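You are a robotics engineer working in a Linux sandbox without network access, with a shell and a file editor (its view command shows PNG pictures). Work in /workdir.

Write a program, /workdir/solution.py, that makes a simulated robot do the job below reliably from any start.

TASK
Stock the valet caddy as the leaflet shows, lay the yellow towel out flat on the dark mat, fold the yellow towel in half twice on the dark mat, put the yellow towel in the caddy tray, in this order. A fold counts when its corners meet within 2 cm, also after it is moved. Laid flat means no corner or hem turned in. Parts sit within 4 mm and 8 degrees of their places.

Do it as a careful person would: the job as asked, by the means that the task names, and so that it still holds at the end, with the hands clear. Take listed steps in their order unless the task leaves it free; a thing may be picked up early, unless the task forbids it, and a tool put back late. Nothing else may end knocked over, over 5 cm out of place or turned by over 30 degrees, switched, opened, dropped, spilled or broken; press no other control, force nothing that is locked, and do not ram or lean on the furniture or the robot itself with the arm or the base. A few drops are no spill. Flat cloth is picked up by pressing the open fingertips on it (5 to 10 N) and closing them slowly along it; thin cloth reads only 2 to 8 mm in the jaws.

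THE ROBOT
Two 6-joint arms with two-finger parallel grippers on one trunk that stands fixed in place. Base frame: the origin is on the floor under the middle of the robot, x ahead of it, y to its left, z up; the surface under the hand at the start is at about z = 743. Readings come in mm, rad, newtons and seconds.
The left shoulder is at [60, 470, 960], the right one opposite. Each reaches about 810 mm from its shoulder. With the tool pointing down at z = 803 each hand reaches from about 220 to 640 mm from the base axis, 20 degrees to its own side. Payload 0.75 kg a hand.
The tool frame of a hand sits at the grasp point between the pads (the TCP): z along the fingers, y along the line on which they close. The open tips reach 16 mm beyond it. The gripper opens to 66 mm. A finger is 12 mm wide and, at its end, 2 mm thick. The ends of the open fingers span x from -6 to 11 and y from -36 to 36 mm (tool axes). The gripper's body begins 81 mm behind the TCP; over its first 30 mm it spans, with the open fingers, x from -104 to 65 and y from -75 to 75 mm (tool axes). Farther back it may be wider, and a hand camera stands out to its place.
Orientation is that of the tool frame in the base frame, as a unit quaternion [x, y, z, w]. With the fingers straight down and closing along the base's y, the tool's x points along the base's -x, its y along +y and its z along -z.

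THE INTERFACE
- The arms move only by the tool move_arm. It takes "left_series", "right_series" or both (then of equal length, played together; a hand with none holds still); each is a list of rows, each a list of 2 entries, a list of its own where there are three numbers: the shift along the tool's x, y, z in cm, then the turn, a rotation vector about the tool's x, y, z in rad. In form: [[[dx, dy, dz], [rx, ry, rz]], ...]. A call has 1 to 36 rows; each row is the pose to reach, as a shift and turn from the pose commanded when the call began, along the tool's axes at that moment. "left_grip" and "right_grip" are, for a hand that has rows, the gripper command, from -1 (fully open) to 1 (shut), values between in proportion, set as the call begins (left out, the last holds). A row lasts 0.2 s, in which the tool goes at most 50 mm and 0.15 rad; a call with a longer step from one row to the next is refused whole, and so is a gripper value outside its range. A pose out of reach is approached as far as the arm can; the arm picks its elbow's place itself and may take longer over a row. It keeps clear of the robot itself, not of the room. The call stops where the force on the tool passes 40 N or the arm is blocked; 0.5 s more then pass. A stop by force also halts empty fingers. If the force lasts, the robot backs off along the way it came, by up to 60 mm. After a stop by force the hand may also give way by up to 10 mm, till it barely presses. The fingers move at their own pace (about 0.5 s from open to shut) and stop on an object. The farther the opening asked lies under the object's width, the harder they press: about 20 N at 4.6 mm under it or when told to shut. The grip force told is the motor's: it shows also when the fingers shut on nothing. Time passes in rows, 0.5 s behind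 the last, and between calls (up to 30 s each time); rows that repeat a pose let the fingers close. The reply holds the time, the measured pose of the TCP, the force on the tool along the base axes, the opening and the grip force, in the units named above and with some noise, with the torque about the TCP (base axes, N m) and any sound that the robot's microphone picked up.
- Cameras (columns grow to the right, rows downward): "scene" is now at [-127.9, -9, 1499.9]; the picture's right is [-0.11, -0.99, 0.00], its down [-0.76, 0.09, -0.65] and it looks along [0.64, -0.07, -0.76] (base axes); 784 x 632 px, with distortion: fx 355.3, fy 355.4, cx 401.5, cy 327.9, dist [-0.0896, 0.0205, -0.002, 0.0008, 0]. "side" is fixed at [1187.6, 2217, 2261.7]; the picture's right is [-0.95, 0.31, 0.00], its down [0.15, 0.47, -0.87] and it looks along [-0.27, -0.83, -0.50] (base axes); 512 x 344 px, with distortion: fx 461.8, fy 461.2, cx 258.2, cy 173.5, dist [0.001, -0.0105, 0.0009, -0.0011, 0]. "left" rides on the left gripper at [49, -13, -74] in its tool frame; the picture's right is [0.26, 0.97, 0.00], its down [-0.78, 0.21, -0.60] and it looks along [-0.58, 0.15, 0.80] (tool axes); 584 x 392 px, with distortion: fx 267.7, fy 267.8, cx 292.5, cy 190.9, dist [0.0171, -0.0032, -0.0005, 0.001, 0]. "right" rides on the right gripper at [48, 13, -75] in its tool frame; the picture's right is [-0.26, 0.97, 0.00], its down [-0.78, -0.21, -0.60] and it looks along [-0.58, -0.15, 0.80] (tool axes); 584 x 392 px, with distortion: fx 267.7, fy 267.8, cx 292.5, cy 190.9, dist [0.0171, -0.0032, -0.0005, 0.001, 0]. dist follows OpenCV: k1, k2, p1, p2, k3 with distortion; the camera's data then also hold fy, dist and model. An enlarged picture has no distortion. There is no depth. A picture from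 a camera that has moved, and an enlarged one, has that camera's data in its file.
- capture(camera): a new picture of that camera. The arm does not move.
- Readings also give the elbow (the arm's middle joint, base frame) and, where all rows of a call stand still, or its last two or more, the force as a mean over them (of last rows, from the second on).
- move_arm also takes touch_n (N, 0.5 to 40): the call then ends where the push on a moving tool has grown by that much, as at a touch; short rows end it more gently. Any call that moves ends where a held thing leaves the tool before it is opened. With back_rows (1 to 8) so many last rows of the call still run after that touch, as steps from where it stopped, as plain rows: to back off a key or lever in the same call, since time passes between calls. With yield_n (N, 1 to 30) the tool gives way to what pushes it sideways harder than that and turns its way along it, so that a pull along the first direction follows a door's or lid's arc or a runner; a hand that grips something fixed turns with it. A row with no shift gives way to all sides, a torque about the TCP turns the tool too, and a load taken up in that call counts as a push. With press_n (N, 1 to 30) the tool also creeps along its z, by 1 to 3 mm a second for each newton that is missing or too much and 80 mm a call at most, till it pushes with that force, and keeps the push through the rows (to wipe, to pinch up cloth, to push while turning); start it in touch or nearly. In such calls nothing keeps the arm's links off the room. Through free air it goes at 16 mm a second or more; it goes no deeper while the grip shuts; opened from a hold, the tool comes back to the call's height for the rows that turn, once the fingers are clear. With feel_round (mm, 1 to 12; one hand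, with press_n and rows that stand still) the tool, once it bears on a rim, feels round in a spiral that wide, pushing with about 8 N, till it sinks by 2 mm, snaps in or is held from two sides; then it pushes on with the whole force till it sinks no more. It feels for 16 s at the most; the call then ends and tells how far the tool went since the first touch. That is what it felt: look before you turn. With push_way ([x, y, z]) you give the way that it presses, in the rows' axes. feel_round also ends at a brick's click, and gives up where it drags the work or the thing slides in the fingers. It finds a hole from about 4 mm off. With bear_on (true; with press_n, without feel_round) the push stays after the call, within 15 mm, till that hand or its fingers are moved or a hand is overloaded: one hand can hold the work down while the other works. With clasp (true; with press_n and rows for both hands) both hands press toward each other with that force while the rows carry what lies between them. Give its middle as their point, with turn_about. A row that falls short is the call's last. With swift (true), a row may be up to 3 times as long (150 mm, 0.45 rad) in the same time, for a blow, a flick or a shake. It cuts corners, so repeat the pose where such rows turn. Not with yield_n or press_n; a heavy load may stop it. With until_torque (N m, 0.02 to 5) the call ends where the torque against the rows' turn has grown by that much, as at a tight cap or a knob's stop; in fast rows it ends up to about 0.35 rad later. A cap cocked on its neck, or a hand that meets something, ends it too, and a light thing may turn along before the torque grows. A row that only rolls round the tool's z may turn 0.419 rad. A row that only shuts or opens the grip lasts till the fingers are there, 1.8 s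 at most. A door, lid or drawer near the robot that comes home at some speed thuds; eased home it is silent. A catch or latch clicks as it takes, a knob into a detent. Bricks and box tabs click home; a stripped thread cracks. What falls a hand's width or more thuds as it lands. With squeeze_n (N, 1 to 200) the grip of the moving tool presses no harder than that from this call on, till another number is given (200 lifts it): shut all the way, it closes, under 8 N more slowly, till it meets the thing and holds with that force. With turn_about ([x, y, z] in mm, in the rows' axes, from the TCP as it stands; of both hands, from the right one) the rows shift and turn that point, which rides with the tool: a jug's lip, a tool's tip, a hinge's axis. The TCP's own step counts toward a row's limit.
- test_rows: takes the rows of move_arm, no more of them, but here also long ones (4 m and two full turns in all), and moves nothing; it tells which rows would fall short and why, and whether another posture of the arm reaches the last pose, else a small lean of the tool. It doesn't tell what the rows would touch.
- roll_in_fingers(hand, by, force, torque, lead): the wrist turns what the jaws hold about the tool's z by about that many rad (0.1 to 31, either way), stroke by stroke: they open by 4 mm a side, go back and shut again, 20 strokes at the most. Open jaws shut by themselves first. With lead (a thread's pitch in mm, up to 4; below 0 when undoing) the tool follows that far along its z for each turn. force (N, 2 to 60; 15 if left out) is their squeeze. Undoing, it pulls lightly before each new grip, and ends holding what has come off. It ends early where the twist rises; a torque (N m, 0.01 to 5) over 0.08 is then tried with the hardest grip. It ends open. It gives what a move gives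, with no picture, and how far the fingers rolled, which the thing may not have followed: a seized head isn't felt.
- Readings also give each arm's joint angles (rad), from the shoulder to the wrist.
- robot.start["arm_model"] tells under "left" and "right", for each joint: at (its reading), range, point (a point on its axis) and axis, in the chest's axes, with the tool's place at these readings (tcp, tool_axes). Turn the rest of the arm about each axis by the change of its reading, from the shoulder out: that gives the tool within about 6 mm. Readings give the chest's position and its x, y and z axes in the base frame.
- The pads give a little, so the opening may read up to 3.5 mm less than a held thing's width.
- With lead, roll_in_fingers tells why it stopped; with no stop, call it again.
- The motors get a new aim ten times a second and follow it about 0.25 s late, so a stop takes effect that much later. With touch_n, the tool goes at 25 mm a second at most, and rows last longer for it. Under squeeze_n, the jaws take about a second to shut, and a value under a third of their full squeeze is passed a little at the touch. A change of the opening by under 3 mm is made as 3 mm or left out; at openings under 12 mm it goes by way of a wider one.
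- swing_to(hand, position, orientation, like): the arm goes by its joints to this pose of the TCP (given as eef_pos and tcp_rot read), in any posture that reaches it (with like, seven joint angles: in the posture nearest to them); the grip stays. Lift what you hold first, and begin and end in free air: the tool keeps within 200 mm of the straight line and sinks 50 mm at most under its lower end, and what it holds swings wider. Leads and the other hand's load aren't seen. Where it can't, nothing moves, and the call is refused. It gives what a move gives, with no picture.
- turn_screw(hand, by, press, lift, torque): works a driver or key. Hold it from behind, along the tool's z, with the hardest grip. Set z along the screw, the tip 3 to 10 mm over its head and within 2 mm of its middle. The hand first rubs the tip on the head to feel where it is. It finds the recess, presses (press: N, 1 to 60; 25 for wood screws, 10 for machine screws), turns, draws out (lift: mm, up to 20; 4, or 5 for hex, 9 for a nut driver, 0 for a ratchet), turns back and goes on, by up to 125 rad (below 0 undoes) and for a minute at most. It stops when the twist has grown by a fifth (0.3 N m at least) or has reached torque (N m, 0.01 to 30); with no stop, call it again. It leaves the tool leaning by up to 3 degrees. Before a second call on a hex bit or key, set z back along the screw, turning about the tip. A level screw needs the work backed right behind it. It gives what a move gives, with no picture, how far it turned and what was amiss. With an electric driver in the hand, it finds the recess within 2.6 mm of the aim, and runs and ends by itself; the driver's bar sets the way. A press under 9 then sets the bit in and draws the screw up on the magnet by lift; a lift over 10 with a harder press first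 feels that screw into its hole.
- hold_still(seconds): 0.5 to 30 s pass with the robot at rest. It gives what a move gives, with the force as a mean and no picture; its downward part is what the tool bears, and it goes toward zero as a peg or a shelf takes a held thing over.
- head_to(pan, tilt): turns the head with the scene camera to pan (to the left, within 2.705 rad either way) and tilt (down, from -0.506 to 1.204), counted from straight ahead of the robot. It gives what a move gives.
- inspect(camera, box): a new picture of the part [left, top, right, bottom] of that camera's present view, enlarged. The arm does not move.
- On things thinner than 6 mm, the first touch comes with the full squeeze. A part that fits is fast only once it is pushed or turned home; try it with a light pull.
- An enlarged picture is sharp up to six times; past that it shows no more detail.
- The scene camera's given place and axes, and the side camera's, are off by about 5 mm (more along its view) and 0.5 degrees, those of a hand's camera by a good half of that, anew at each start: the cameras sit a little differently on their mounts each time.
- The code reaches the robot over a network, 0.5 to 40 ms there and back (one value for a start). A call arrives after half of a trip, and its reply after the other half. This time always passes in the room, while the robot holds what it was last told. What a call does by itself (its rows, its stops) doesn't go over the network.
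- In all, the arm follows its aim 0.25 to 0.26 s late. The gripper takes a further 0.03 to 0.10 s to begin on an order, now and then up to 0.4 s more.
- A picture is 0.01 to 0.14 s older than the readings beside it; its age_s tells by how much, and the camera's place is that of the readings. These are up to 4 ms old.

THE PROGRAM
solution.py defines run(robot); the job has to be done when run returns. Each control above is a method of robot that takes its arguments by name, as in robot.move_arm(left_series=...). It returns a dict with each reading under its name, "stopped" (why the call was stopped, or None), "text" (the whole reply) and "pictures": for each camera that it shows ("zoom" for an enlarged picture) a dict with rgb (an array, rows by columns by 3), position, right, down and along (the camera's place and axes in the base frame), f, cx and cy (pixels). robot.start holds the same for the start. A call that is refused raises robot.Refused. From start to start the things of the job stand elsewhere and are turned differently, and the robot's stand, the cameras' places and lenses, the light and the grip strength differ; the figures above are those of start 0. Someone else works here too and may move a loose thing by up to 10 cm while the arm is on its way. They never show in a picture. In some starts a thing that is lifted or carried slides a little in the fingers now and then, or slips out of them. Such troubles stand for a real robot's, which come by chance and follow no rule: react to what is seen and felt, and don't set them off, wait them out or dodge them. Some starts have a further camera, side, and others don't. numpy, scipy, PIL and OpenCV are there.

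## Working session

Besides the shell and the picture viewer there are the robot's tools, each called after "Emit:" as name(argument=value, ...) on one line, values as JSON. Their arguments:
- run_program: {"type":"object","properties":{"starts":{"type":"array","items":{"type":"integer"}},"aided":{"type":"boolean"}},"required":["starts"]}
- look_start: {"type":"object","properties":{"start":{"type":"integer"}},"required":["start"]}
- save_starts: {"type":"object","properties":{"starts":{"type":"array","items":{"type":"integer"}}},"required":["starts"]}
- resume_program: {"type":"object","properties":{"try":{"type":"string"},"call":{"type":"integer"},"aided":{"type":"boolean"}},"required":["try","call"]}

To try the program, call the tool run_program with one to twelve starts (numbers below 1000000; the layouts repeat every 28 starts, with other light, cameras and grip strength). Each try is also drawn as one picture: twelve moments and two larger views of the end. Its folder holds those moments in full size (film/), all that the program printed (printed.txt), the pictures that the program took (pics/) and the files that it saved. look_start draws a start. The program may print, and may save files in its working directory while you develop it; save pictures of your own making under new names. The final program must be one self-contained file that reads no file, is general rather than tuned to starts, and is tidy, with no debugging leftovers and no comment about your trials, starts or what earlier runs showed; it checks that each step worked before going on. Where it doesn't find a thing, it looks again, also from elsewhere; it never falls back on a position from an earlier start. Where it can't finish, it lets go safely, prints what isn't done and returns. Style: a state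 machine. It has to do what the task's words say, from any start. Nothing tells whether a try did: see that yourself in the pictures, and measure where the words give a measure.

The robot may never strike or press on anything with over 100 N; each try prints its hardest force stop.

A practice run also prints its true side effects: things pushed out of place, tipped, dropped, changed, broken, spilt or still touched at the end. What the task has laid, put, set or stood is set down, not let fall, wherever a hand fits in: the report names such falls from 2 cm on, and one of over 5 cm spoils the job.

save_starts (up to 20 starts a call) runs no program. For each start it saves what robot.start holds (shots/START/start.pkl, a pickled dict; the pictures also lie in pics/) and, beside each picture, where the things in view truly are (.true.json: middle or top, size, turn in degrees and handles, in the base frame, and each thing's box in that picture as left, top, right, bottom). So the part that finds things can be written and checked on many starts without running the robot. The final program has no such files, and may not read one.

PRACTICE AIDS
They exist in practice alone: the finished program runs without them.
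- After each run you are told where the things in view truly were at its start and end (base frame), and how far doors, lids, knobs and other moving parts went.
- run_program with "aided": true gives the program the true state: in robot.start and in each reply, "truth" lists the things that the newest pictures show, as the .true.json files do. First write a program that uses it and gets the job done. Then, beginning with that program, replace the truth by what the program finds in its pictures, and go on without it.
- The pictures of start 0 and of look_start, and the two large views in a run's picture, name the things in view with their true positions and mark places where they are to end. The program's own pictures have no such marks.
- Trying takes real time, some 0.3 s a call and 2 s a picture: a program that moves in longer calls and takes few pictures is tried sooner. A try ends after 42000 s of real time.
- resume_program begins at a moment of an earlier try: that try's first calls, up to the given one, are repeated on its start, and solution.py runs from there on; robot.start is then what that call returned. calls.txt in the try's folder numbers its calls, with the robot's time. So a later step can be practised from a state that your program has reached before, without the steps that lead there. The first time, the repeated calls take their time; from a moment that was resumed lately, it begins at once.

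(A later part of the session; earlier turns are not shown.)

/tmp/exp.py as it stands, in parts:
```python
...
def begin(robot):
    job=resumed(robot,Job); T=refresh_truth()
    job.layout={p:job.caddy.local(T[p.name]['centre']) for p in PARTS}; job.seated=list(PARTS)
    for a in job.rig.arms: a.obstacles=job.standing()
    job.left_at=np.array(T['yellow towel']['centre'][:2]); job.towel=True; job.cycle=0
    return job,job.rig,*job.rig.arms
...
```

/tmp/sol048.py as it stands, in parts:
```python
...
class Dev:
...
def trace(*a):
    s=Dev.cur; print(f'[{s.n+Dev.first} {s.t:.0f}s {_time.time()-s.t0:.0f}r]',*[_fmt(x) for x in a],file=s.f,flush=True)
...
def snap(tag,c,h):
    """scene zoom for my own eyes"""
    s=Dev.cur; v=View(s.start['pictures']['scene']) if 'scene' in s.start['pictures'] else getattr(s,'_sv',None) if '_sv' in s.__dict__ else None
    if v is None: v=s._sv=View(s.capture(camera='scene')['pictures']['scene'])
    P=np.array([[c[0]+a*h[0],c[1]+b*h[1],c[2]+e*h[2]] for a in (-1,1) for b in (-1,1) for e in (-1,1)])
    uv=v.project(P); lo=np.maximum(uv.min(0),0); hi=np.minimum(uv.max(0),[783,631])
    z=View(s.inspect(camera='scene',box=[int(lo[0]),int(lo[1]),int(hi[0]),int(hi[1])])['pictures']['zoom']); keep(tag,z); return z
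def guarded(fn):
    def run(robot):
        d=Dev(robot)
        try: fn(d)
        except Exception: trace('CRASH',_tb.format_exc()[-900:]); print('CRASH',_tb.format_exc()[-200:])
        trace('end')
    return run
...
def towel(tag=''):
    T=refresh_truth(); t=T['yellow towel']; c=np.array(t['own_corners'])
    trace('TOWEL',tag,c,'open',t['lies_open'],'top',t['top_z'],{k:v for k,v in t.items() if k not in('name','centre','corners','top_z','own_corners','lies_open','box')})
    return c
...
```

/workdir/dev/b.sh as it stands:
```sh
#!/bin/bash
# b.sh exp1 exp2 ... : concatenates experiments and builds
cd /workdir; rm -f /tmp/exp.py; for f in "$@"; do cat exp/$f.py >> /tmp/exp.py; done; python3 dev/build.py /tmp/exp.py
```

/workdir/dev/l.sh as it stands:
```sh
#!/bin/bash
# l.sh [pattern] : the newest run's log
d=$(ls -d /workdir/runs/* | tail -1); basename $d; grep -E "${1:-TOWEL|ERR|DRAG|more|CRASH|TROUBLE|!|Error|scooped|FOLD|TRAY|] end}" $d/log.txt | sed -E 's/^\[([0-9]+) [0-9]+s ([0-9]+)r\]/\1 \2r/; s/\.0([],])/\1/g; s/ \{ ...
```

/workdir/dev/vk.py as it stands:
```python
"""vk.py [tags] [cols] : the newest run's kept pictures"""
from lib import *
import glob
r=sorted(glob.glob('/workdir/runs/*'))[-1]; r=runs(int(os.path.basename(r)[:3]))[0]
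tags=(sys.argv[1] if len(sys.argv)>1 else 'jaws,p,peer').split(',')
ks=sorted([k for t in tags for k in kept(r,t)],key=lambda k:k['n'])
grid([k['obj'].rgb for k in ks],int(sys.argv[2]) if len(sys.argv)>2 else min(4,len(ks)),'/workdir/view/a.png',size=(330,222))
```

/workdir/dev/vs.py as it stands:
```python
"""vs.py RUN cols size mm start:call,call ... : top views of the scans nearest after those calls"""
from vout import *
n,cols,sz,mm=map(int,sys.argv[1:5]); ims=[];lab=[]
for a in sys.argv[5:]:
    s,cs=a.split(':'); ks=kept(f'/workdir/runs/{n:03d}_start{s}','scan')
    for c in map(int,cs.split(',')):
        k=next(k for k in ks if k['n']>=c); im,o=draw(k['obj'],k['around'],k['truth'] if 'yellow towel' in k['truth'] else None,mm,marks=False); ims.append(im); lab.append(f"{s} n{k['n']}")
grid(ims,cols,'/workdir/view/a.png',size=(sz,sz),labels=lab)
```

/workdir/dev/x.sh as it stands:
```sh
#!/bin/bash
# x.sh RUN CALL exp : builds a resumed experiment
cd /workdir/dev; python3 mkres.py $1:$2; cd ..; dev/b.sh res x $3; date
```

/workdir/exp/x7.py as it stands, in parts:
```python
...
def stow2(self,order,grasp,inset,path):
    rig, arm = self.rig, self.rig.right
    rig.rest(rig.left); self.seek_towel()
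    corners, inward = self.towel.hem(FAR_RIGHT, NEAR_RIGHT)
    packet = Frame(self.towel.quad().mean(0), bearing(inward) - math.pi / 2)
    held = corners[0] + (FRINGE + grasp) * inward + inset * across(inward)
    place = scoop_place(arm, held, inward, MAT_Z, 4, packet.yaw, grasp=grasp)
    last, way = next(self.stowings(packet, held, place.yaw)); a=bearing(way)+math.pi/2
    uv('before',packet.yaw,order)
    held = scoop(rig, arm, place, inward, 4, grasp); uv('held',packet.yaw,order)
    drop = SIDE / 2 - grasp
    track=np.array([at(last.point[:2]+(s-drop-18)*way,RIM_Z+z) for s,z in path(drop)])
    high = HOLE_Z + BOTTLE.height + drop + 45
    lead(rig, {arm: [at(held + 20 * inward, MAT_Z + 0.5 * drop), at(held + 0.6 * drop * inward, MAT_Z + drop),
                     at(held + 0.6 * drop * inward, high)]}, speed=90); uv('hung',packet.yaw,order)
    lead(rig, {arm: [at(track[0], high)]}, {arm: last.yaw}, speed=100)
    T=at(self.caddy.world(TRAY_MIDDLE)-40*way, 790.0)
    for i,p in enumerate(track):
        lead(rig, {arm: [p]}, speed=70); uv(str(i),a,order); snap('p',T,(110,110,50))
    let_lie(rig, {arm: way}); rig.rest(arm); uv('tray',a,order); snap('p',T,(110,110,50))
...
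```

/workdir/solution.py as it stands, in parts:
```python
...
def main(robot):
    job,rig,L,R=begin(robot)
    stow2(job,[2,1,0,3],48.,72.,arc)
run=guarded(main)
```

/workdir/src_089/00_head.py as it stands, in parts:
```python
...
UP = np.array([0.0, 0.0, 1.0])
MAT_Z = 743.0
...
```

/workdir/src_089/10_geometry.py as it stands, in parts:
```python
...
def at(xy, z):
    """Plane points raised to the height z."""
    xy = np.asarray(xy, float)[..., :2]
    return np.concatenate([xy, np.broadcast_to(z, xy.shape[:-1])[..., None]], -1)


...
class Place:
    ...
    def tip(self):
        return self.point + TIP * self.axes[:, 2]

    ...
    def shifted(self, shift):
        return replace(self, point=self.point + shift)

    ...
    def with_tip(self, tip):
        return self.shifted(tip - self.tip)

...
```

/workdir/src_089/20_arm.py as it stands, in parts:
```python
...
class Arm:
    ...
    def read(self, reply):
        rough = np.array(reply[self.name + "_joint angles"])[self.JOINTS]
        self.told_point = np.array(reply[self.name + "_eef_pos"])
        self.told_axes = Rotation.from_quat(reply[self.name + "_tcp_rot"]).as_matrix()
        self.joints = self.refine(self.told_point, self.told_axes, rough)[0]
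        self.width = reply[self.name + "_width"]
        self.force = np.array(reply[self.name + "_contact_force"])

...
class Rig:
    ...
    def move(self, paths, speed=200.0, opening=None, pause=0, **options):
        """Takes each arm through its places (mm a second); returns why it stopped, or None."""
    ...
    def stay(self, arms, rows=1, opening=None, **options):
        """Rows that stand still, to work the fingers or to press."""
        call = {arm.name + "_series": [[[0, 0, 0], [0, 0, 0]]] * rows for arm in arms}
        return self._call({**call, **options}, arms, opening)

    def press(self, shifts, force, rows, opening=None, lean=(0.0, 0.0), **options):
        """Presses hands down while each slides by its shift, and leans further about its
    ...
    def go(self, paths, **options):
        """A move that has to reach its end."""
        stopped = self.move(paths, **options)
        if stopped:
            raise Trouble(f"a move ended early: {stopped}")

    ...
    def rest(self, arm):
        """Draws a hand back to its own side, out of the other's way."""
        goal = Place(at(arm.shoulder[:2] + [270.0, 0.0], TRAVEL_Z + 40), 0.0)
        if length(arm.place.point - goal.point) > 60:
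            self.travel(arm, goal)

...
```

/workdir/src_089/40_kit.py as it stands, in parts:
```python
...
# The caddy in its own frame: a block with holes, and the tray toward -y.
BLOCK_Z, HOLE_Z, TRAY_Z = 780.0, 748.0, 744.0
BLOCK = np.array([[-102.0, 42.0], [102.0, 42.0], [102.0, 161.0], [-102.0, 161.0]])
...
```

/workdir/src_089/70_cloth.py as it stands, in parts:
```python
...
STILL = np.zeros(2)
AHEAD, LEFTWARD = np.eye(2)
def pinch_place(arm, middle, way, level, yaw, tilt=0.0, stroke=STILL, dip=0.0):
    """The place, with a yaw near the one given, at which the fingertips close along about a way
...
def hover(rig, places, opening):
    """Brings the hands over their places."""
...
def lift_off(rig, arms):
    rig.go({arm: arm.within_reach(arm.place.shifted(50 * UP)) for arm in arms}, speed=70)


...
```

View /workdir/view/a.png

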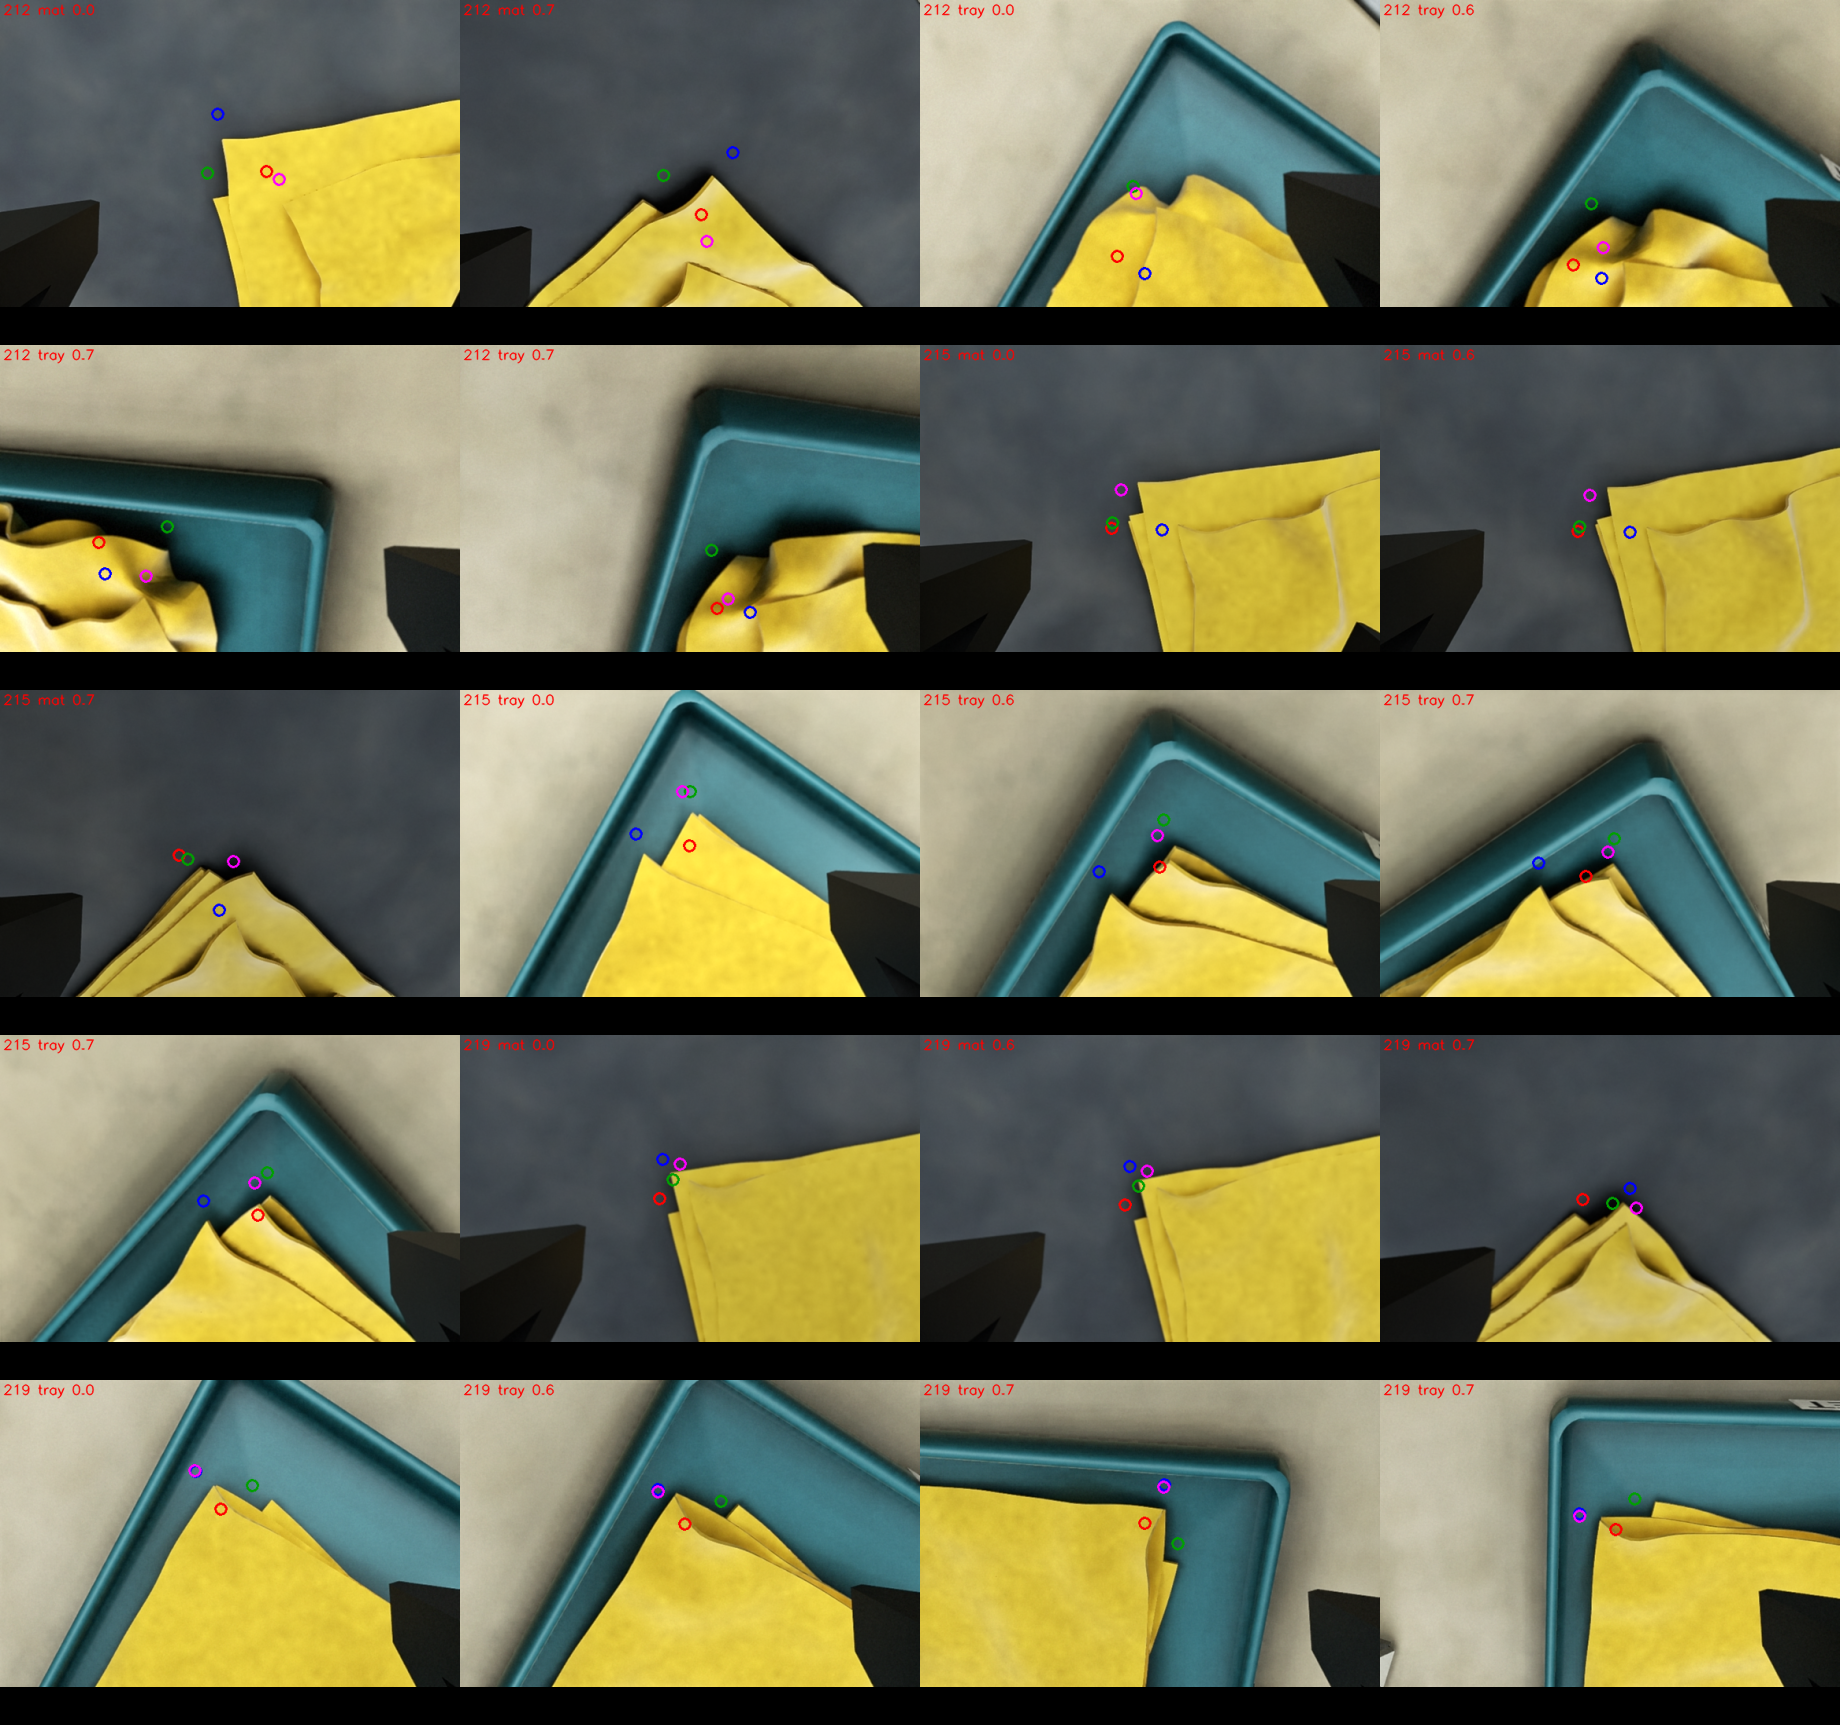

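```bash
cd /workdir; sed -i 's/^BLOCK_Z, HOLE_Z, TRAY_Z = 780.0, 748.0, 744.0/BLOCK_Z, HOLE_Z, TRAY_Z, RIM_Z = 780.0, 748.0, 744.0, 766.0/' src/40_kit.py; sed -i 's/\[2,1,0,3\]/[1,2,3,0]/' exp/x7.py; dev/x.sh 088_start25 869 x7; python3 -m pyflakes solution.py 2>&1 | grep undefined; grep -c RIM_Z solution.py; ls runs | tail -2
```

```text
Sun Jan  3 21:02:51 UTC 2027
2
089_start219
090_start25
```

Emit:
resume_program(try="088_start25", call=869, aided=true)

```text
start 25: the program ran to its end; ended at 1407 s after 22 calls; force stops 0; side effects: valet towel is still touched; picture: runs/091_start25/film.png
truly, at the start (base frame, mm): valet caddy middle [513.0, -365.0, 760.0], turned -12.0 degrees; glass cleaner bottle middle [269.0, 479.0, 800.0], turned -76.0 degrees; wax bottle middle [342.0, 296.0, 800.0], turned -97.0 degrees; wheel cleaner bottle middle [330.0, 376.0, 800.0], turned -14.0 degrees; touch-up paint stick middle [415.0, 500.0, 782.0], turned -47.0 degrees; lacquer stick middle [256.0, 340.0, 782.0], turned -54.0 degrees; door seal stick middle [331.0, 453.0, 782.0], turned 34.0 degrees; lock oil stick middle [273.0, 421.0, 782.0], turned -161.0 degrees; yellow towel middle [552.0, 447.0, 755.0], its own corners [[557.0, 467.0, 741.0], [617.0, 397.0, 741.0], [540.0, 395.0, 753.0], [470.0, 579.0, 741.0]], 29% lying open; dark mat top [435.0, 40.0, 743.0], turned -90.0 degrees; caddy tray top [501.0, -423.0, 744.0], turned -12.0 degrees
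truly, at the end (base frame, mm): valet caddy middle [513.0, -365.0, 760.0], turned -12.0 degrees; glass cleaner bottle middle [471.0, -227.0, 808.0], turned -130.0 degrees; wax bottle middle [539.0, -241.0, 808.0], turned 67.0 degrees; wheel cleaner bottle middle [606.0, -255.0, 808.0], turned -84.0 degrees; touch-up paint stick middle [452.0, -284.0, 790.0], turned -146.0 degrees; lacquer stick middle [502.0, -293.0, 790.0], turned 38.0 degrees; lock oil stick middle [602.0, -313.0, 790.0], turned 176.0 degrees; yellow towel middle [446.0, -3.0, 756.0], its own corners [[512.0, 71.0, 752.0], [527.0, 64.0, 754.0], [534.0, 56.0, 750.0], [520.0, 53.0, 751.0]], 22% lying open; dark mat top [435.0, 40.0, 743.0], turned -90.0 degrees; caddy tray top [501.0, -423.0, 744.0], turned -12.0 degrees; valet leaflet middle [797.0, -66.0, 873.0], turned -84.0 degrees
CRASH ne 424, in move
    self._keep_apart(ways)
    ~~~~~~~~~~~~~~~~^^^^^^
  File "solution.py", line 418, in _keep_apart
    raise Trouble("the hands would meet")
<run_path>.Trouble: the hands would meet
```

```bash
cd /workdir; dev/l.sh 'REL|CRASH|Trouble|!|scooped|Error'; cd dev; rm -f ../view/a.png; python3 vk.py p 4
```

```text
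091_start25
881 23r REL before [7,-8,4] [-2,-14,2] [19,-23,2] 749.00
890 48r   scooped [457.8,-34.1] [3.4,5.3] 5.60
891 49r REL held [8,-7,4] [-3,-14,1] [15,-22,2] 750.00
891 49r CRASH ^^^^^^^^^^^^^^^^^^^
    raise Trouble("the hands would meet")
<run_path>.Trouble: the hands would meetTraceback (most recent call last):
  File "/workdir/dev/vk.py", line 7, in <module>
    grid([k['obj'].rgb for k in ks],int(sys.argv[2]) if len(sys.argv)>2 else min(4,len(ks)),'/workdir/view/a.png',size=(330,222))
    ~~~~^^^^^^^^^^^^^^^^^^^^^^^^^^^^^^^^^^^^^^^^^^^^^^^^^^^^^^^^^^^^^^^^^^^^^^^^^^^^^^^^^^^^^^^^^^^^^^^^^^^^^^^^^^^^^^^^^^^^^^^^^
  File "/workdir/dev/common.py", line 29, in grid
    cv2.imwrite(path,np.vstack([np.hstack(out[i:i+cols]) for i in range(0,len(out),cols)])[:,:,::-1])
                     ~~~~~~~~~^^^^^^^^^^^^^^^^^^^^^^^^^^^^^^^^^^^^^^^^^^^^^^^^^^^^^^^^^^^^
    return _nx.concatenate(arrs, 0, dtype=dtype, casting=casting)
           ~~~~~~~~~~~~~~~^^^^^^^^^^^^^^^^^^^^^^^^^^^^^^^^^^^^^^^
ValueError: need at least one array to concatenate
```

View /workdir/view/a.png

```text
The path /workdir/view/a.png does not exist. Please provide a valid path.
```

```bash
cd /workdir; sed -i 's/\[1,2,3,0\]/[2,1,0,3]/; s/rig.rest(rig.left); self.seek_towel()/self.seek_towel(); rig.rest(rig.left)/' exp/x7.py; dev/x.sh 088_start25 869 x7
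```

```text
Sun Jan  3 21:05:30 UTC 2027
```

Emit:
resume_program(try="088_start25", call=869, aided=true)

```text
start 25: the program ran to its end; ended at 1439 s after 53 calls; force stops 0; side effects: none; picture: runs/092_start25/film.png
truly, at the start (base frame, mm): valet caddy middle [513.0, -365.0, 760.0], turned -12.0 degrees; glass cleaner bottle middle [269.0, 479.0, 800.0], turned -76.0 degrees; wax bottle middle [342.0, 296.0, 800.0], turned -97.0 degrees; wheel cleaner bottle middle [330.0, 376.0, 800.0], turned -14.0 degrees; touch-up paint stick middle [415.0, 500.0, 782.0], turned -47.0 degrees; lacquer stick middle [256.0, 340.0, 782.0], turned -54.0 degrees; door seal stick middle [331.0, 453.0, 782.0], turned 34.0 degrees; lock oil stick middle [273.0, 421.0, 782.0], turned -161.0 degrees; yellow towel middle [552.0, 447.0, 755.0], its own corners [[557.0, 467.0, 741.0], [617.0, 397.0, 741.0], [540.0, 395.0, 753.0], [470.0, 579.0, 741.0]], 29% lying open; dark mat top [435.0, 40.0, 743.0], turned -90.0 degrees; caddy tray top [501.0, -423.0, 744.0], turned -12.0 degrees
truly, at the end (base frame, mm): valet caddy middle [513.0, -365.0, 760.0], turned -12.0 degrees; glass cleaner bottle middle [471.0, -227.0, 808.0], turned -130.0 degrees; wax bottle middle [539.0, -241.0, 808.0], turned 67.0 degrees; wheel cleaner bottle middle [606.0, -255.0, 808.0], turned -84.0 degrees; touch-up paint stick middle [452.0, -284.0, 790.0], turned -146.0 degrees; lacquer stick middle [502.0, -293.0, 790.0], turned 38.0 degrees; door seal stick middle [552.0, -303.0, 790.0], turned -10.0 degrees; lock oil stick middle [602.0, -313.0, 790.0], turned 176.0 degrees; yellow towel middle [493.0, -418.0, 752.0], its own corners [[556.0, -500.0, 753.0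], [540.0, -513.0, 756.0], [528.0, -522.0, 752.0], [536.0, -501.0, 752.0]], 25% lying open; dark mat top [435.0, 40.0, 743.0], turned -90.0 degrees; caddy tray top [501.0, -423.0, 744.0], turned -12.0 degrees
```

```bash
cd /workdir; dev/l.sh 'REL|CRASH|Trouble|!|scooped|Error'; cd dev; rm -f ../view/a.png; python3 vk.py p 4 2>&1 | tail -1
```

```text
092_start25
882 26r REL before [-7,8,-4] [12,-15,-2] [-9,-6,-2] 749.00
891 54r   scooped [459.7,-32.9] [3.11,4.65] 4.10
892 55r REL held [-9,6,-3] [7,-16,-1] [-13,-8,-2] 750.00
894 83r REL hung [-8,3,14] [30,0,5] [12,-8,15] 924.00
897 141r REL 0 [-1,9,11] [37,-9,1] [6,-8,12] 756.00
901 154r REL 1 [-11,3,5] [28,-18,-7] [4,-15,5] 761.00
904 164r REL 2 [-10,7,-4] [22,-18,-11] [1,-12,0] 755.00
907 174r REL 3 [-11,8,-6] [21,-19,-6] [-4,-13,-3] 746.00
910 183r REL 4 [-9,9,-4] [20,-18,-4] [-2,-12,-4] 751.00
913 191r REL 5 [-9,10,-4] [17,-17,-5] [-3,-11,-4] 751.00
916 201r REL 6 [-10,10,-3] [13,-16,-3] [-6,-11,-3] 753.00
921 223r REL tray [-10,11,-4] [13,-16,-3] [-6,-11,-4] 752.00
```

View /workdir/view/a.png

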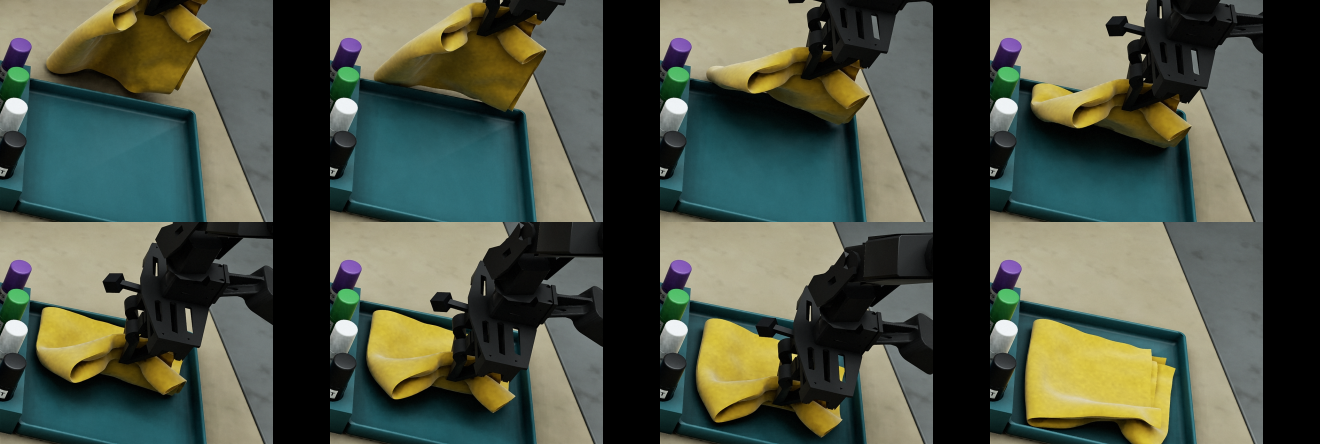

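```bash
cd /workdir; python3 - <<'E'
import re,glob,numpy as np
out=[]
for d in sorted(glob.glob('runs/089_start*')):
    T=[(m[1],np.array(eval(m[2])),float(m[3])) for m in re.finditer(r'TOWEL (\S+) (\[\[.*?\]\]) open ([\d.]+)',open(d+'/log.txt').read())]
    for (a,c,o),(b,c2,o2) in zip(T,T[1:]):
        if a=='unsmoothed':
            n=np.argsort(c[:,0])[:2]; n=n[np.argsort(-c[n,1])]
            out.append(f"{d[-3:]} {o}->{o2} z{c[n,2]-743}->{c2[n,2]-743} d{(c2-c)[n,:2].ravel()} far{np.abs((c2-c)[np.argsort(c[:,0])[2:],:2]).max()}".replace('. ',' ').replace('.]',']'))
print('\n'.join(re.sub(' +',' ',o) for o in out))
E
grep -h 'unpinch' runs/089_start200/log.txt | sed -n 13,16p | cut -c1-110; cat dev/mock.py
```

```text
196 0.9->0.92 z[ 1 16]->[1 1] d[ 2 -3 -10 -2] far3.0
196 0.86->0.86 z[2 2]->[1 1] d[ 6 -7 3 -1] far2.0
196 0.95->0.94 z[1 8]->[1 5] d[ 2 -2 2 -2] far0.0
196 0.96->0.95 z[1 7]->[1 3] d[ 3 -8 -1 2] far0.0
199 0.98->0.97 z[12 2]->[10 1] d[1 0 4 8] far1.0
199 0.98->0.96 z[12 6]->[9 1] d[ 8 -3 12 4] far0.0
199 0.98->0.96 z[10 4]->[9 1] d[ 5 -2 2 3] far3.0
200 0.96->0.96 z[4 2]->[2 1] d[-1 0 -1 5] far0.0
200 0.98->0.97 z[17 3]->[12 1] d[-1 1 -2 4] far0.0
201 0.95->0.94 z[1 1]->[1 1] d[-5 2 4 5] far11.0
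201 0.95->0.95 z[10 1]->[2 1] d[ 0 0 -3 4] far0.0
201 0.93->0.93 z[1 1]->[1 1] d[-2 0 5 2] far0.0
201 0.89->0.89 z[1 1]->[1 1] d[ 0 -6 -14 3] far3.0
201 0.88->0.89 z[1 1]->[1 1] d[-2 -2 -4 3] far0.0
201 0.9->0.91 z[1 1]->[1 1] d[ 1 -5 -9 4] far1.0
203 0.91->0.91 z[ 8 12]->[1 9] d[ 0 2 -2 -5] far0.0
205 0.99->0.99 z[ 1 10]->[1 9] d[0 0 3 1] far0.0
206 0.96->0.94 z[4 1]->[1 1] d[10 -6 7 7] far6.0
206 0.96->0.95 z[1 1]->[1 1] d[-4 -6 7 6] far1.0
206 0.96->0.96 z[4 3]->[1 1] d[-1 -3 -1 0] far1.0
218 0.93->0.93 z[9 2]->[3 1] d[3 2 2 1] far0.0
218 0.9->0.88 z[4 5]->[1 1] d[-1 2 2 8] far5.0
218 0.93->0.92 z[6 7]->[3 1] d[1 2 3 5] far0.0
219 0.96->0.97 z[21 3]->[11 1] d[-7 6 7 4] far3.0
219 0.96->0.95 z[ 1 20]->[1 8] d[-3 -1 -3 -2] far0.0
[826 1443s 4110r]   unpinch [334.3,138.8,743.4] [338.8,-140.4,745.2]
[827 1445s 4120r]   unpinch [326.4,142.9,743.1] [331.1,-144.9,744.6]
[828 1446s 4130r]   unpinch [317.2,144.8,743.1] [323.2,-146.9,744.6]
[829 1447s 4140r]   unpinch [309.2,147.8,742.8] [315.1,-149.0,744.4]
"""kinematic dry run: reach, clearances and exceptions only"""
from lib import *
import lib
S0=start(0)
class MockRig(Rig):
    def __init__(s):
        super().__init__(FakeRobot(S0)); s.polys=[]; s.maxlean=0; s.taut=1e9; s.standing=[]; s.worst={}; s.state=''
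        for a in s.arms: a.width=66.
        s.pic={a:S0['pictures'][a.name] for a in s.arms}; s.eyes={a:a.eye(View(s.pic[a])) for a in s.arms}
    def note(s,kind,v,info):
        k=(kind,s.state)
        if v<s.worst.get(k,(1e9,))[0]: s.worst[k]=(round(float(v)),info)
    def move(s,paths,speed=200.,opening=None,pause=0,**o):
        paths={a:p if isinstance(p,list) else [p] for a,p in paths.items()}
        ways=s._steps(paths,speed); now={a:a.place for a in s.arms}
        for ps in zip(*ways.values()):
            P={**now,**dict(zip(ways,ps))}; s.note('hands',hands_apart(*P.values()),[(np.round(p.tip).tolist(),round(float(p.yaw),2),np.round(p.lean,2).tolist()) for p in P.values()])
        for a,steps in ways.items():
            if opening is not None: a.width=max(opening,2.5)
            pl=[a.solve(q,slack=0.1) for q in steps]
            if any(j is None for j in pl): raise Trouble(f'way out of {a.name} reach {[(np.round(q.tip),q.yaw,q.lean) for q,j in zip(steps,pl) if j is None][0]}')
            for q in steps:
                info=(a.name,np.round(q.tip).tolist(),round(float(q.yaw),2),np.round(q.lean,2).tolist())
                if q.point[2]<900:
                    P=q.world(np.vstack([hand_points(a.width),BODY_POINTS]))
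                    s.note('floor',q.world(np.vstack([BODY_POINTS,*[o[4:] for o in a.finger_outlines()]]))[:,2].min()-MAT_Z,info)
                    s.note('deck',np.maximum(P[:,0]-DECK_X,P[:,2]-DECK_Z).min(),info)
                    if q.point[1]<-50: s.note('parts',min(np.maximum(length(P[:,:2]-f[:2])-r,P[:,2]-f[2]-h).min() for sh,f in s.standing for r,h in ((sh.radius,sh.height-sh.cap),(sh.top_radius,sh.height))),info)
            a.joints=pl[-1]; a.told_point,a.told_axes,_=a.forward(a.joints)
            s.maxlean=max(s.maxlean,*[length(q.lean) for q in steps])
        pull=max(0,span(s)-s.taut)*0.6; w=unit(s.right.place.tip-s.left.place.tip); s.left.force=pull*w; s.right.force=-pull*w
    def stay(s,arms,rows=1,opening=None,**o):
        for a in arms:
            if opening is not None: a.width=max(opening,2.5)
    def press(s,shifts,force,rows,opening=None,**o):
        s.move({a:a.place.shifted(at(v,0.)) for a,v in shifts.items()},opening=opening)
        for a in shifts: a.force=np.array([0,0,9.])
    def wait(s,t): pass
    def enlarge(s,a,v,*p): return v
    def allows(s,a,p): return True
    def look(s,a):
        v=View(s.pic[a]); v.origin,v.axes=a.camera(a.joints,s.eyes[a],a.offsets,a.mount); v.rgb=np.full_like(v.rgb,70)
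        for P in s.polys:
            P=np.array(P,float); Q=np.vstack([np.linspace(p,q,20) for p,q in zip(P,np.roll(P,-1,0))])
            cv2.fillPoly(v.rgb,[(v.project(at(Q,CLOTH_Z)).clip(-3000,3000)*8).astype(np.int32)],(220,190,40),cv2.LINE_AA,3)
        return v.behind([a.place.world(o) for o in a.finger_outlines()])
LAYOUTS=pickle.load(open('/workdir/dev/layouts.pkl','rb'))
def make(n):
    mat,c,yaw=LAYOUTS[n]
    job=Job(FakeRobot(S0)); job.rig=MockRig(); job.mat=Frame(np.array(mat,float),0.); job.caddy=Frame(np.array(c),yaw)
    job.layout=dict(zip(PARTS,np.vstack(list(HOLES.values())))); job.seated=list(PARTS); job.rig.standing=job.standing(); job.visits=Counter()
    return job
```

```bash
cd /workdir; python3 - <<'E'
import re,glob,numpy as np
for d in sorted(glob.glob('runs/089_start*')):
    out=[]
    for l in open(d+'/log.txt'):
        m=re.search(r'TOWEL (\S+) (\[\[.*?\]\]) open ([\d.]+)',l)
        if m:
            c=np.array(eval(m[2]))
            if m[1]=='kite': out.append('k'+str(np.sort(np.linalg.norm(c[:,:2]-[335,350],axis=1)).astype(int).tolist()).replace(' ',''))
        m=re.search(r'\[(\d+) .*\] corner (\[.*?\]) ([\d.]+)',l)
        if m: out.append(f'|{m[1]} f{float(m[3]):.1f} '+str(np.sort(np.linalg.norm(c[:,:2]-eval(m[2]),axis=1))[:2].astype(int).tolist()).replace(' ','')); first=True
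        m=re.search(r'pinched \S+ ([\d.]+)',l)
        if m and out and first: out.append('w'+m[1][:3]); first=False
        m=re.search(r'\] tip \S+ (\d+)',l)
        if m: out.append('t'+m[1])
        if 'TROUBLE' in l and out: out.append('X')
        if '== OPEN_OUT' in l: out.append('OK')
    print(d[-3:],*out)
E
cd dev; python3 vs.py 89 6 300 560 212:562,583,590,616,642,667,693,720,744,771 200:668,694
```

```text
196 |359 f1.7 [7,164] w3.8 k[30,228,251,298] t297 X |384 f1.6 [20,86] w2.6 k[48,93,233,352] t351 OK |622 f0.6 [1,288] w2.2 k[32,254,288,412] t400 OK |717 f0.7 [3,275] w2.4 k[45,183,257,332] t321 X |743 f0.6 [9,145] w2.4 k[15,153,169,375] t370 OK
199 |417 f1.4 [3,173] w2.1 k[18,246,272,365] t357 OK |741 f0.5 [6,316] w2.1 k[7,202,226,381] t378 OK
200 |369 f0.5 [1,115] w2.4 k[26,149,192,373] t364 OK X |648 f0.8 [3,9] w4.6 k[18,20,152,227] t279 X |674 f0.7 [80,143] w2.2 k[80,127,260,303] t311 X |700 f1.2 [3,57] w5.4 k[28,72,294,301] t298 X |727 f0.6 [91,118] w1.9 k[26,74,277,311] t310 X |751 f1.2 [12,55] w2.5 k[30,224,268,370] t370 OK X
201 |426 f0.9 [5,112] w2.3 k[31,156,243,342] t328 X |452 f0.7 [7,160] w0.0 X |466 f2.9 [4,192] w2.9 k[35,172,198,366] t363 OK |773 f1.0 [10,279] w0.0 X |793 f0.8 [10,277] w2.6 k[43,173,186,397] t389 OK
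203 |348 f0.6 [4,134] w2.2 k[39,190,212,368] t369 OK X |566 f0.6 [6,211] w2.1 k[35,142,228,387] t383 OK |815 f1.5 [23,238] w2.2 k[52,192,234,379] t371 OK
205 |360 f0.9 [5,143] w2.2 k[36,235,235,316] t311 X |385 f0.9 [7,95] w2.2 k[19,234,257,385] t384 OK X X |664 f3.4 [10,32] w4.8 k[12,18,151,225] X |689 f1.3 [6,100] w0.0 X |703 f2.8 [13,45] w3.3 k[20,21,186,246] X |728 f0.9 [3,83] w2.2 k[26,211,259,369] t368 OK X
206 |397 f0.6 [3,162] w2.2 k[9,231,257,384] t370 X |457 f0.5 [3,128] w2.2 k[25,230,246,328] t356 OK X |889 f1.8 [8,12] w10. k[17,229,233,388] t380 OK X
210 |361 f1.0 [8,155] w2.2 k[15,229,279,381] t367 X |421 f4.7 [30,234] w3.4 k[25,201,253,343] t337 OK |643 f2.4 [44,210] w2.2 k[62,85,294,357] t350 OK |737 f1.0 [6,155] w0.0 X |756 f2.5 [4,286] w2.2 k[35,214,242,348] t347 OK
212 |362 f0.6 [11,127] w2.2 k[23,194,235,377] t372 OK X |569 f1.4 [11,27] w4.0 k[18,21,258,264] t306 X |596 f1.0 [117,177] w2.3 k[78,117,287,311] t306 X |622 f1.3 [6,25] w4.5 k[7,20,236,267] X |648 f1.2 [60,110] w3.1 k[39,103,265,293] t290 X |673 f0.9 [11,34] w3.0 k[21,21,215,273] t295 X |699 f3.1 [51,95] w5.5 k[50,75,248,286] t285 X |724 f0.9 [10,44] w3.0 k[4,27,214,265] t305 X |750 f1.4 [84,108] w3.1 k[65,104,275,313] t309 X |777 f0.8 [11,56] w2.3 k[18,175,229,379] t377 OK X
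215 |354 f0.5 [6,138] w2.0 k[20,215,256,375] t374 OK |763 f1.7 [52,53] w9.2 k[12,24,69,177] X |789 f1.2 [52,151] w9.9 X |804 f1.9 [8,61] w4.1 k[14,111,133,279] X
218 |372 f1.1 [4,104] w2.2 k[28,155,238,316] t314 X |397 f2.7 [29,131] w4.3 k[13,178,219,356] t346 OK |490 f0.6 [6,313] w9.0 k[18,256,265,335] t330 X |550 f2.7 [2,153] w2.5 k[3,156,283,385] t385 OK
219 |361 f0.5 [4,160] w2.2 k[19,203,206,380] t381 OK |848 f1.0 [3,111] w2.2 k[13,237,261,377] t373 OK
```

View /workdir/view/a.png

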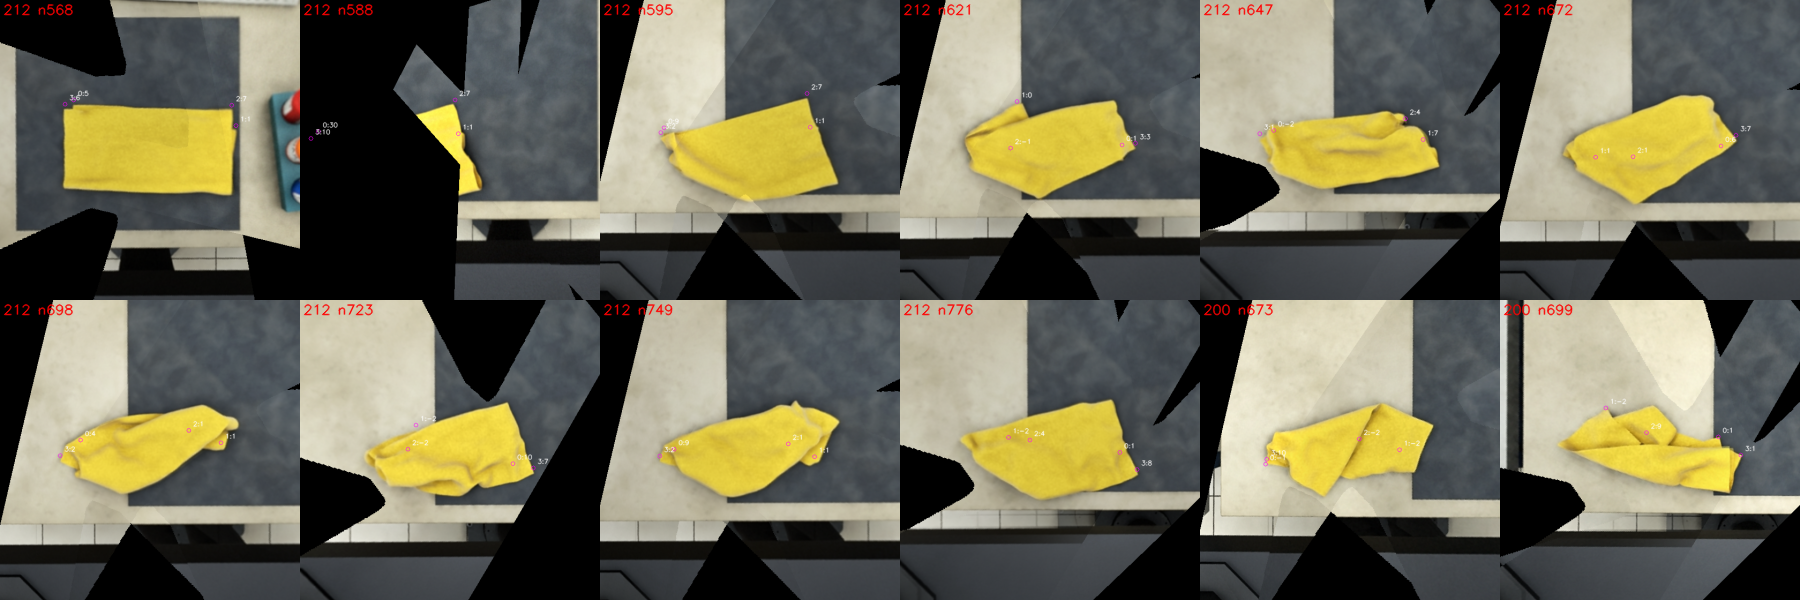

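```bash
cd /workdir; cat > exp/x7.py <<'E'
def main(robot):
    job,rig,L,R=begin(robot); Dev.jaws=False
    rig.rest(R)
    for (x,y),w,opening,force in (((490,30),LEFTWARD,24.,3.),((440,30),LEFTWARD,44.,3.),((400,30),LEFTWARD,24.,6.),((490,-20),AHEAD,16.,6.),((480,-50),AHEAD,32.,2.),((420,-35),AHEAD,44.,6.)):
        place=pinch_place(L,np.array([x,y],float),w,MAT_Z+8,-1.)
        hover(rig,{L:place},opening); rig.go({L:place.shifted(32*UP)},speed=60,pause=2)
        for h in (15,4): rig.move({L:L.place.with_tip(place.tip+h*UP)},speed=40,pause=2)
        rig.press({L:STILL},force,rows=8); z,f=L.place.tip[2],L.force[2]
        rig.press({L:STILL},force,rows=7,opening=0.,squeeze_n=16); z2,f2=L.place.tip[2],L.force[2]
        rig.go({L:L.place.shifted(22*UP)},speed=60,pause=2)
        trace('ERR',opening,force,z,f,z2,f2,'width',L.width); snap('p',L.place.tip-10*UP,(50,50,25))
        rig.go({L:L.place.shifted(-15*UP)},speed=60); rig.stay([L],3,opening=opening+6); lift_off(rig,[L])
    rig.rest(L); snap('p',at([450,0],750.),(100,100,25)); towel('end')
run=guarded(main)
E
dev/x.sh 088_start25 869 x7
```

```text
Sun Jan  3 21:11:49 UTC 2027
```

Emit:
resume_program(try="088_start25", call=869, aided=true)

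```text
start 25: the program ran to its end; ended at 1486 s after 73 calls; force stops 0; side effects: none; picture: runs/093_start25/film.png
truly, at the start (base frame, mm): valet caddy middle [513.0, -365.0, 760.0], turned -12.0 degrees; glass cleaner bottle middle [269.0, 479.0, 800.0], turned -76.0 degrees; wax bottle middle [342.0, 296.0, 800.0], turned -97.0 degrees; wheel cleaner bottle middle [330.0, 376.0, 800.0], turned -14.0 degrees; touch-up paint stick middle [415.0, 500.0, 782.0], turned -47.0 degrees; lacquer stick middle [256.0, 340.0, 782.0], turned -54.0 degrees; door seal stick middle [331.0, 453.0, 782.0], turned 34.0 degrees; lock oil stick middle [273.0, 421.0, 782.0], turned -161.0 degrees; yellow towel middle [552.0, 447.0, 755.0], its own corners [[557.0, 467.0, 741.0], [617.0, 397.0, 741.0], [540.0, 395.0, 753.0], [470.0, 579.0, 741.0]], 29% lying open; dark mat top [435.0, 40.0, 743.0], turned -90.0 degrees; caddy tray top [501.0, -423.0, 744.0], turned -12.0 degrees
truly, at the end (base frame, mm): valet caddy middle [513.0, -365.0, 760.0], turned -12.0 degrees; glass cleaner bottle middle [471.0, -227.0, 808.0], turned -130.0 degrees; wax bottle middle [539.0, -241.0, 808.0], turned 67.0 degrees; wheel cleaner bottle middle [606.0, -255.0, 808.0], turned -84.0 degrees; touch-up paint stick middle [452.0, -284.0, 790.0], turned -146.0 degrees; lacquer stick middle [502.0, -293.0, 790.0], turned 38.0 degrees; door seal stick middle [552.0, -303.0, 790.0], turned -10.0 degrees; lock oil stick middle [602.0, -313.0, 790.0], turned 176.0 degrees; yellow towel middle [448.0, -2.0, 749.0], its own corners [[515.0, 61.0, 755.0], [528.0, 67.0, 752.0], [538.0, 59.0, 750.0], [519.0, 73.0, 749.0]], 27% lying open; dark mat top [435.0, 40.0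, 743.0], turned -90.0 degrees; caddy tray top [501.0, -423.0, 744.0], turned -12.0 degrees
```

```bash
cd /workdir; dev/l.sh 'ERR|CRASH|Trouble|!|scooped|Error'; cd dev; rm -f ../view/a.png; python3 vk.py p 4 2>&1 | tail -1
```

```text
093_start25
879 55r ERR 24.00 3.00 750.91 6.80 750.79 6.00 width 6.10
891 138r ERR 44.00 3.00 748.50 8.30 747.90 4.90 width 9.50
902 206r ERR 24.00 6.00 747.27 8.80 747.28 7.10 width 2.20
913 266r ERR 16.00 6.00 753.27 9.20 753.30 9.30 width 0.00
924 319r ERR 32.00 2.00 754.44 5.70 753.91 5.40 width 1.90
935 396r ERR 44.00 6.00 749.89 8.60 749.84 8.60 width 2.00
```

View /workdir/view/a.png

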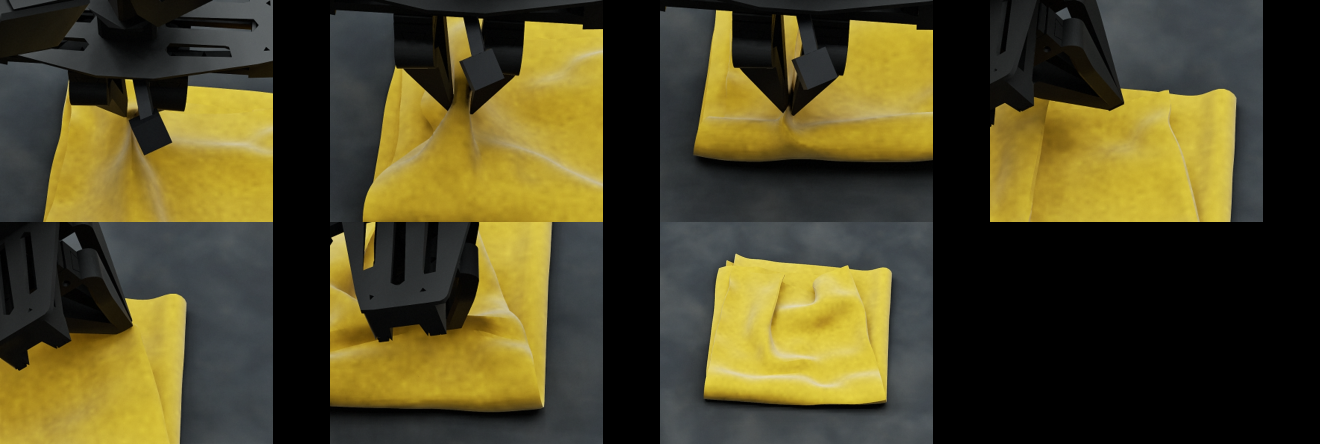

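```bash
cd /workdir; for s in 212 215 219; do grep -h 'FOLD1\|FOLD turned\|FOLD2\|TRAY ' runs/089_start$s/log.txt | cut -d' ' -f1 | tr -d '[' | tr '\n' ' '; echo; done; cd dev; python3 vs.py 89 5 360 380 212:865,945,985,1038,1112 215:440,522,562,620,695 219:525,610,645,700,776
```

```text
538 951 990 1054 1118 
527 567 633 701 
615 650 713 782 
```

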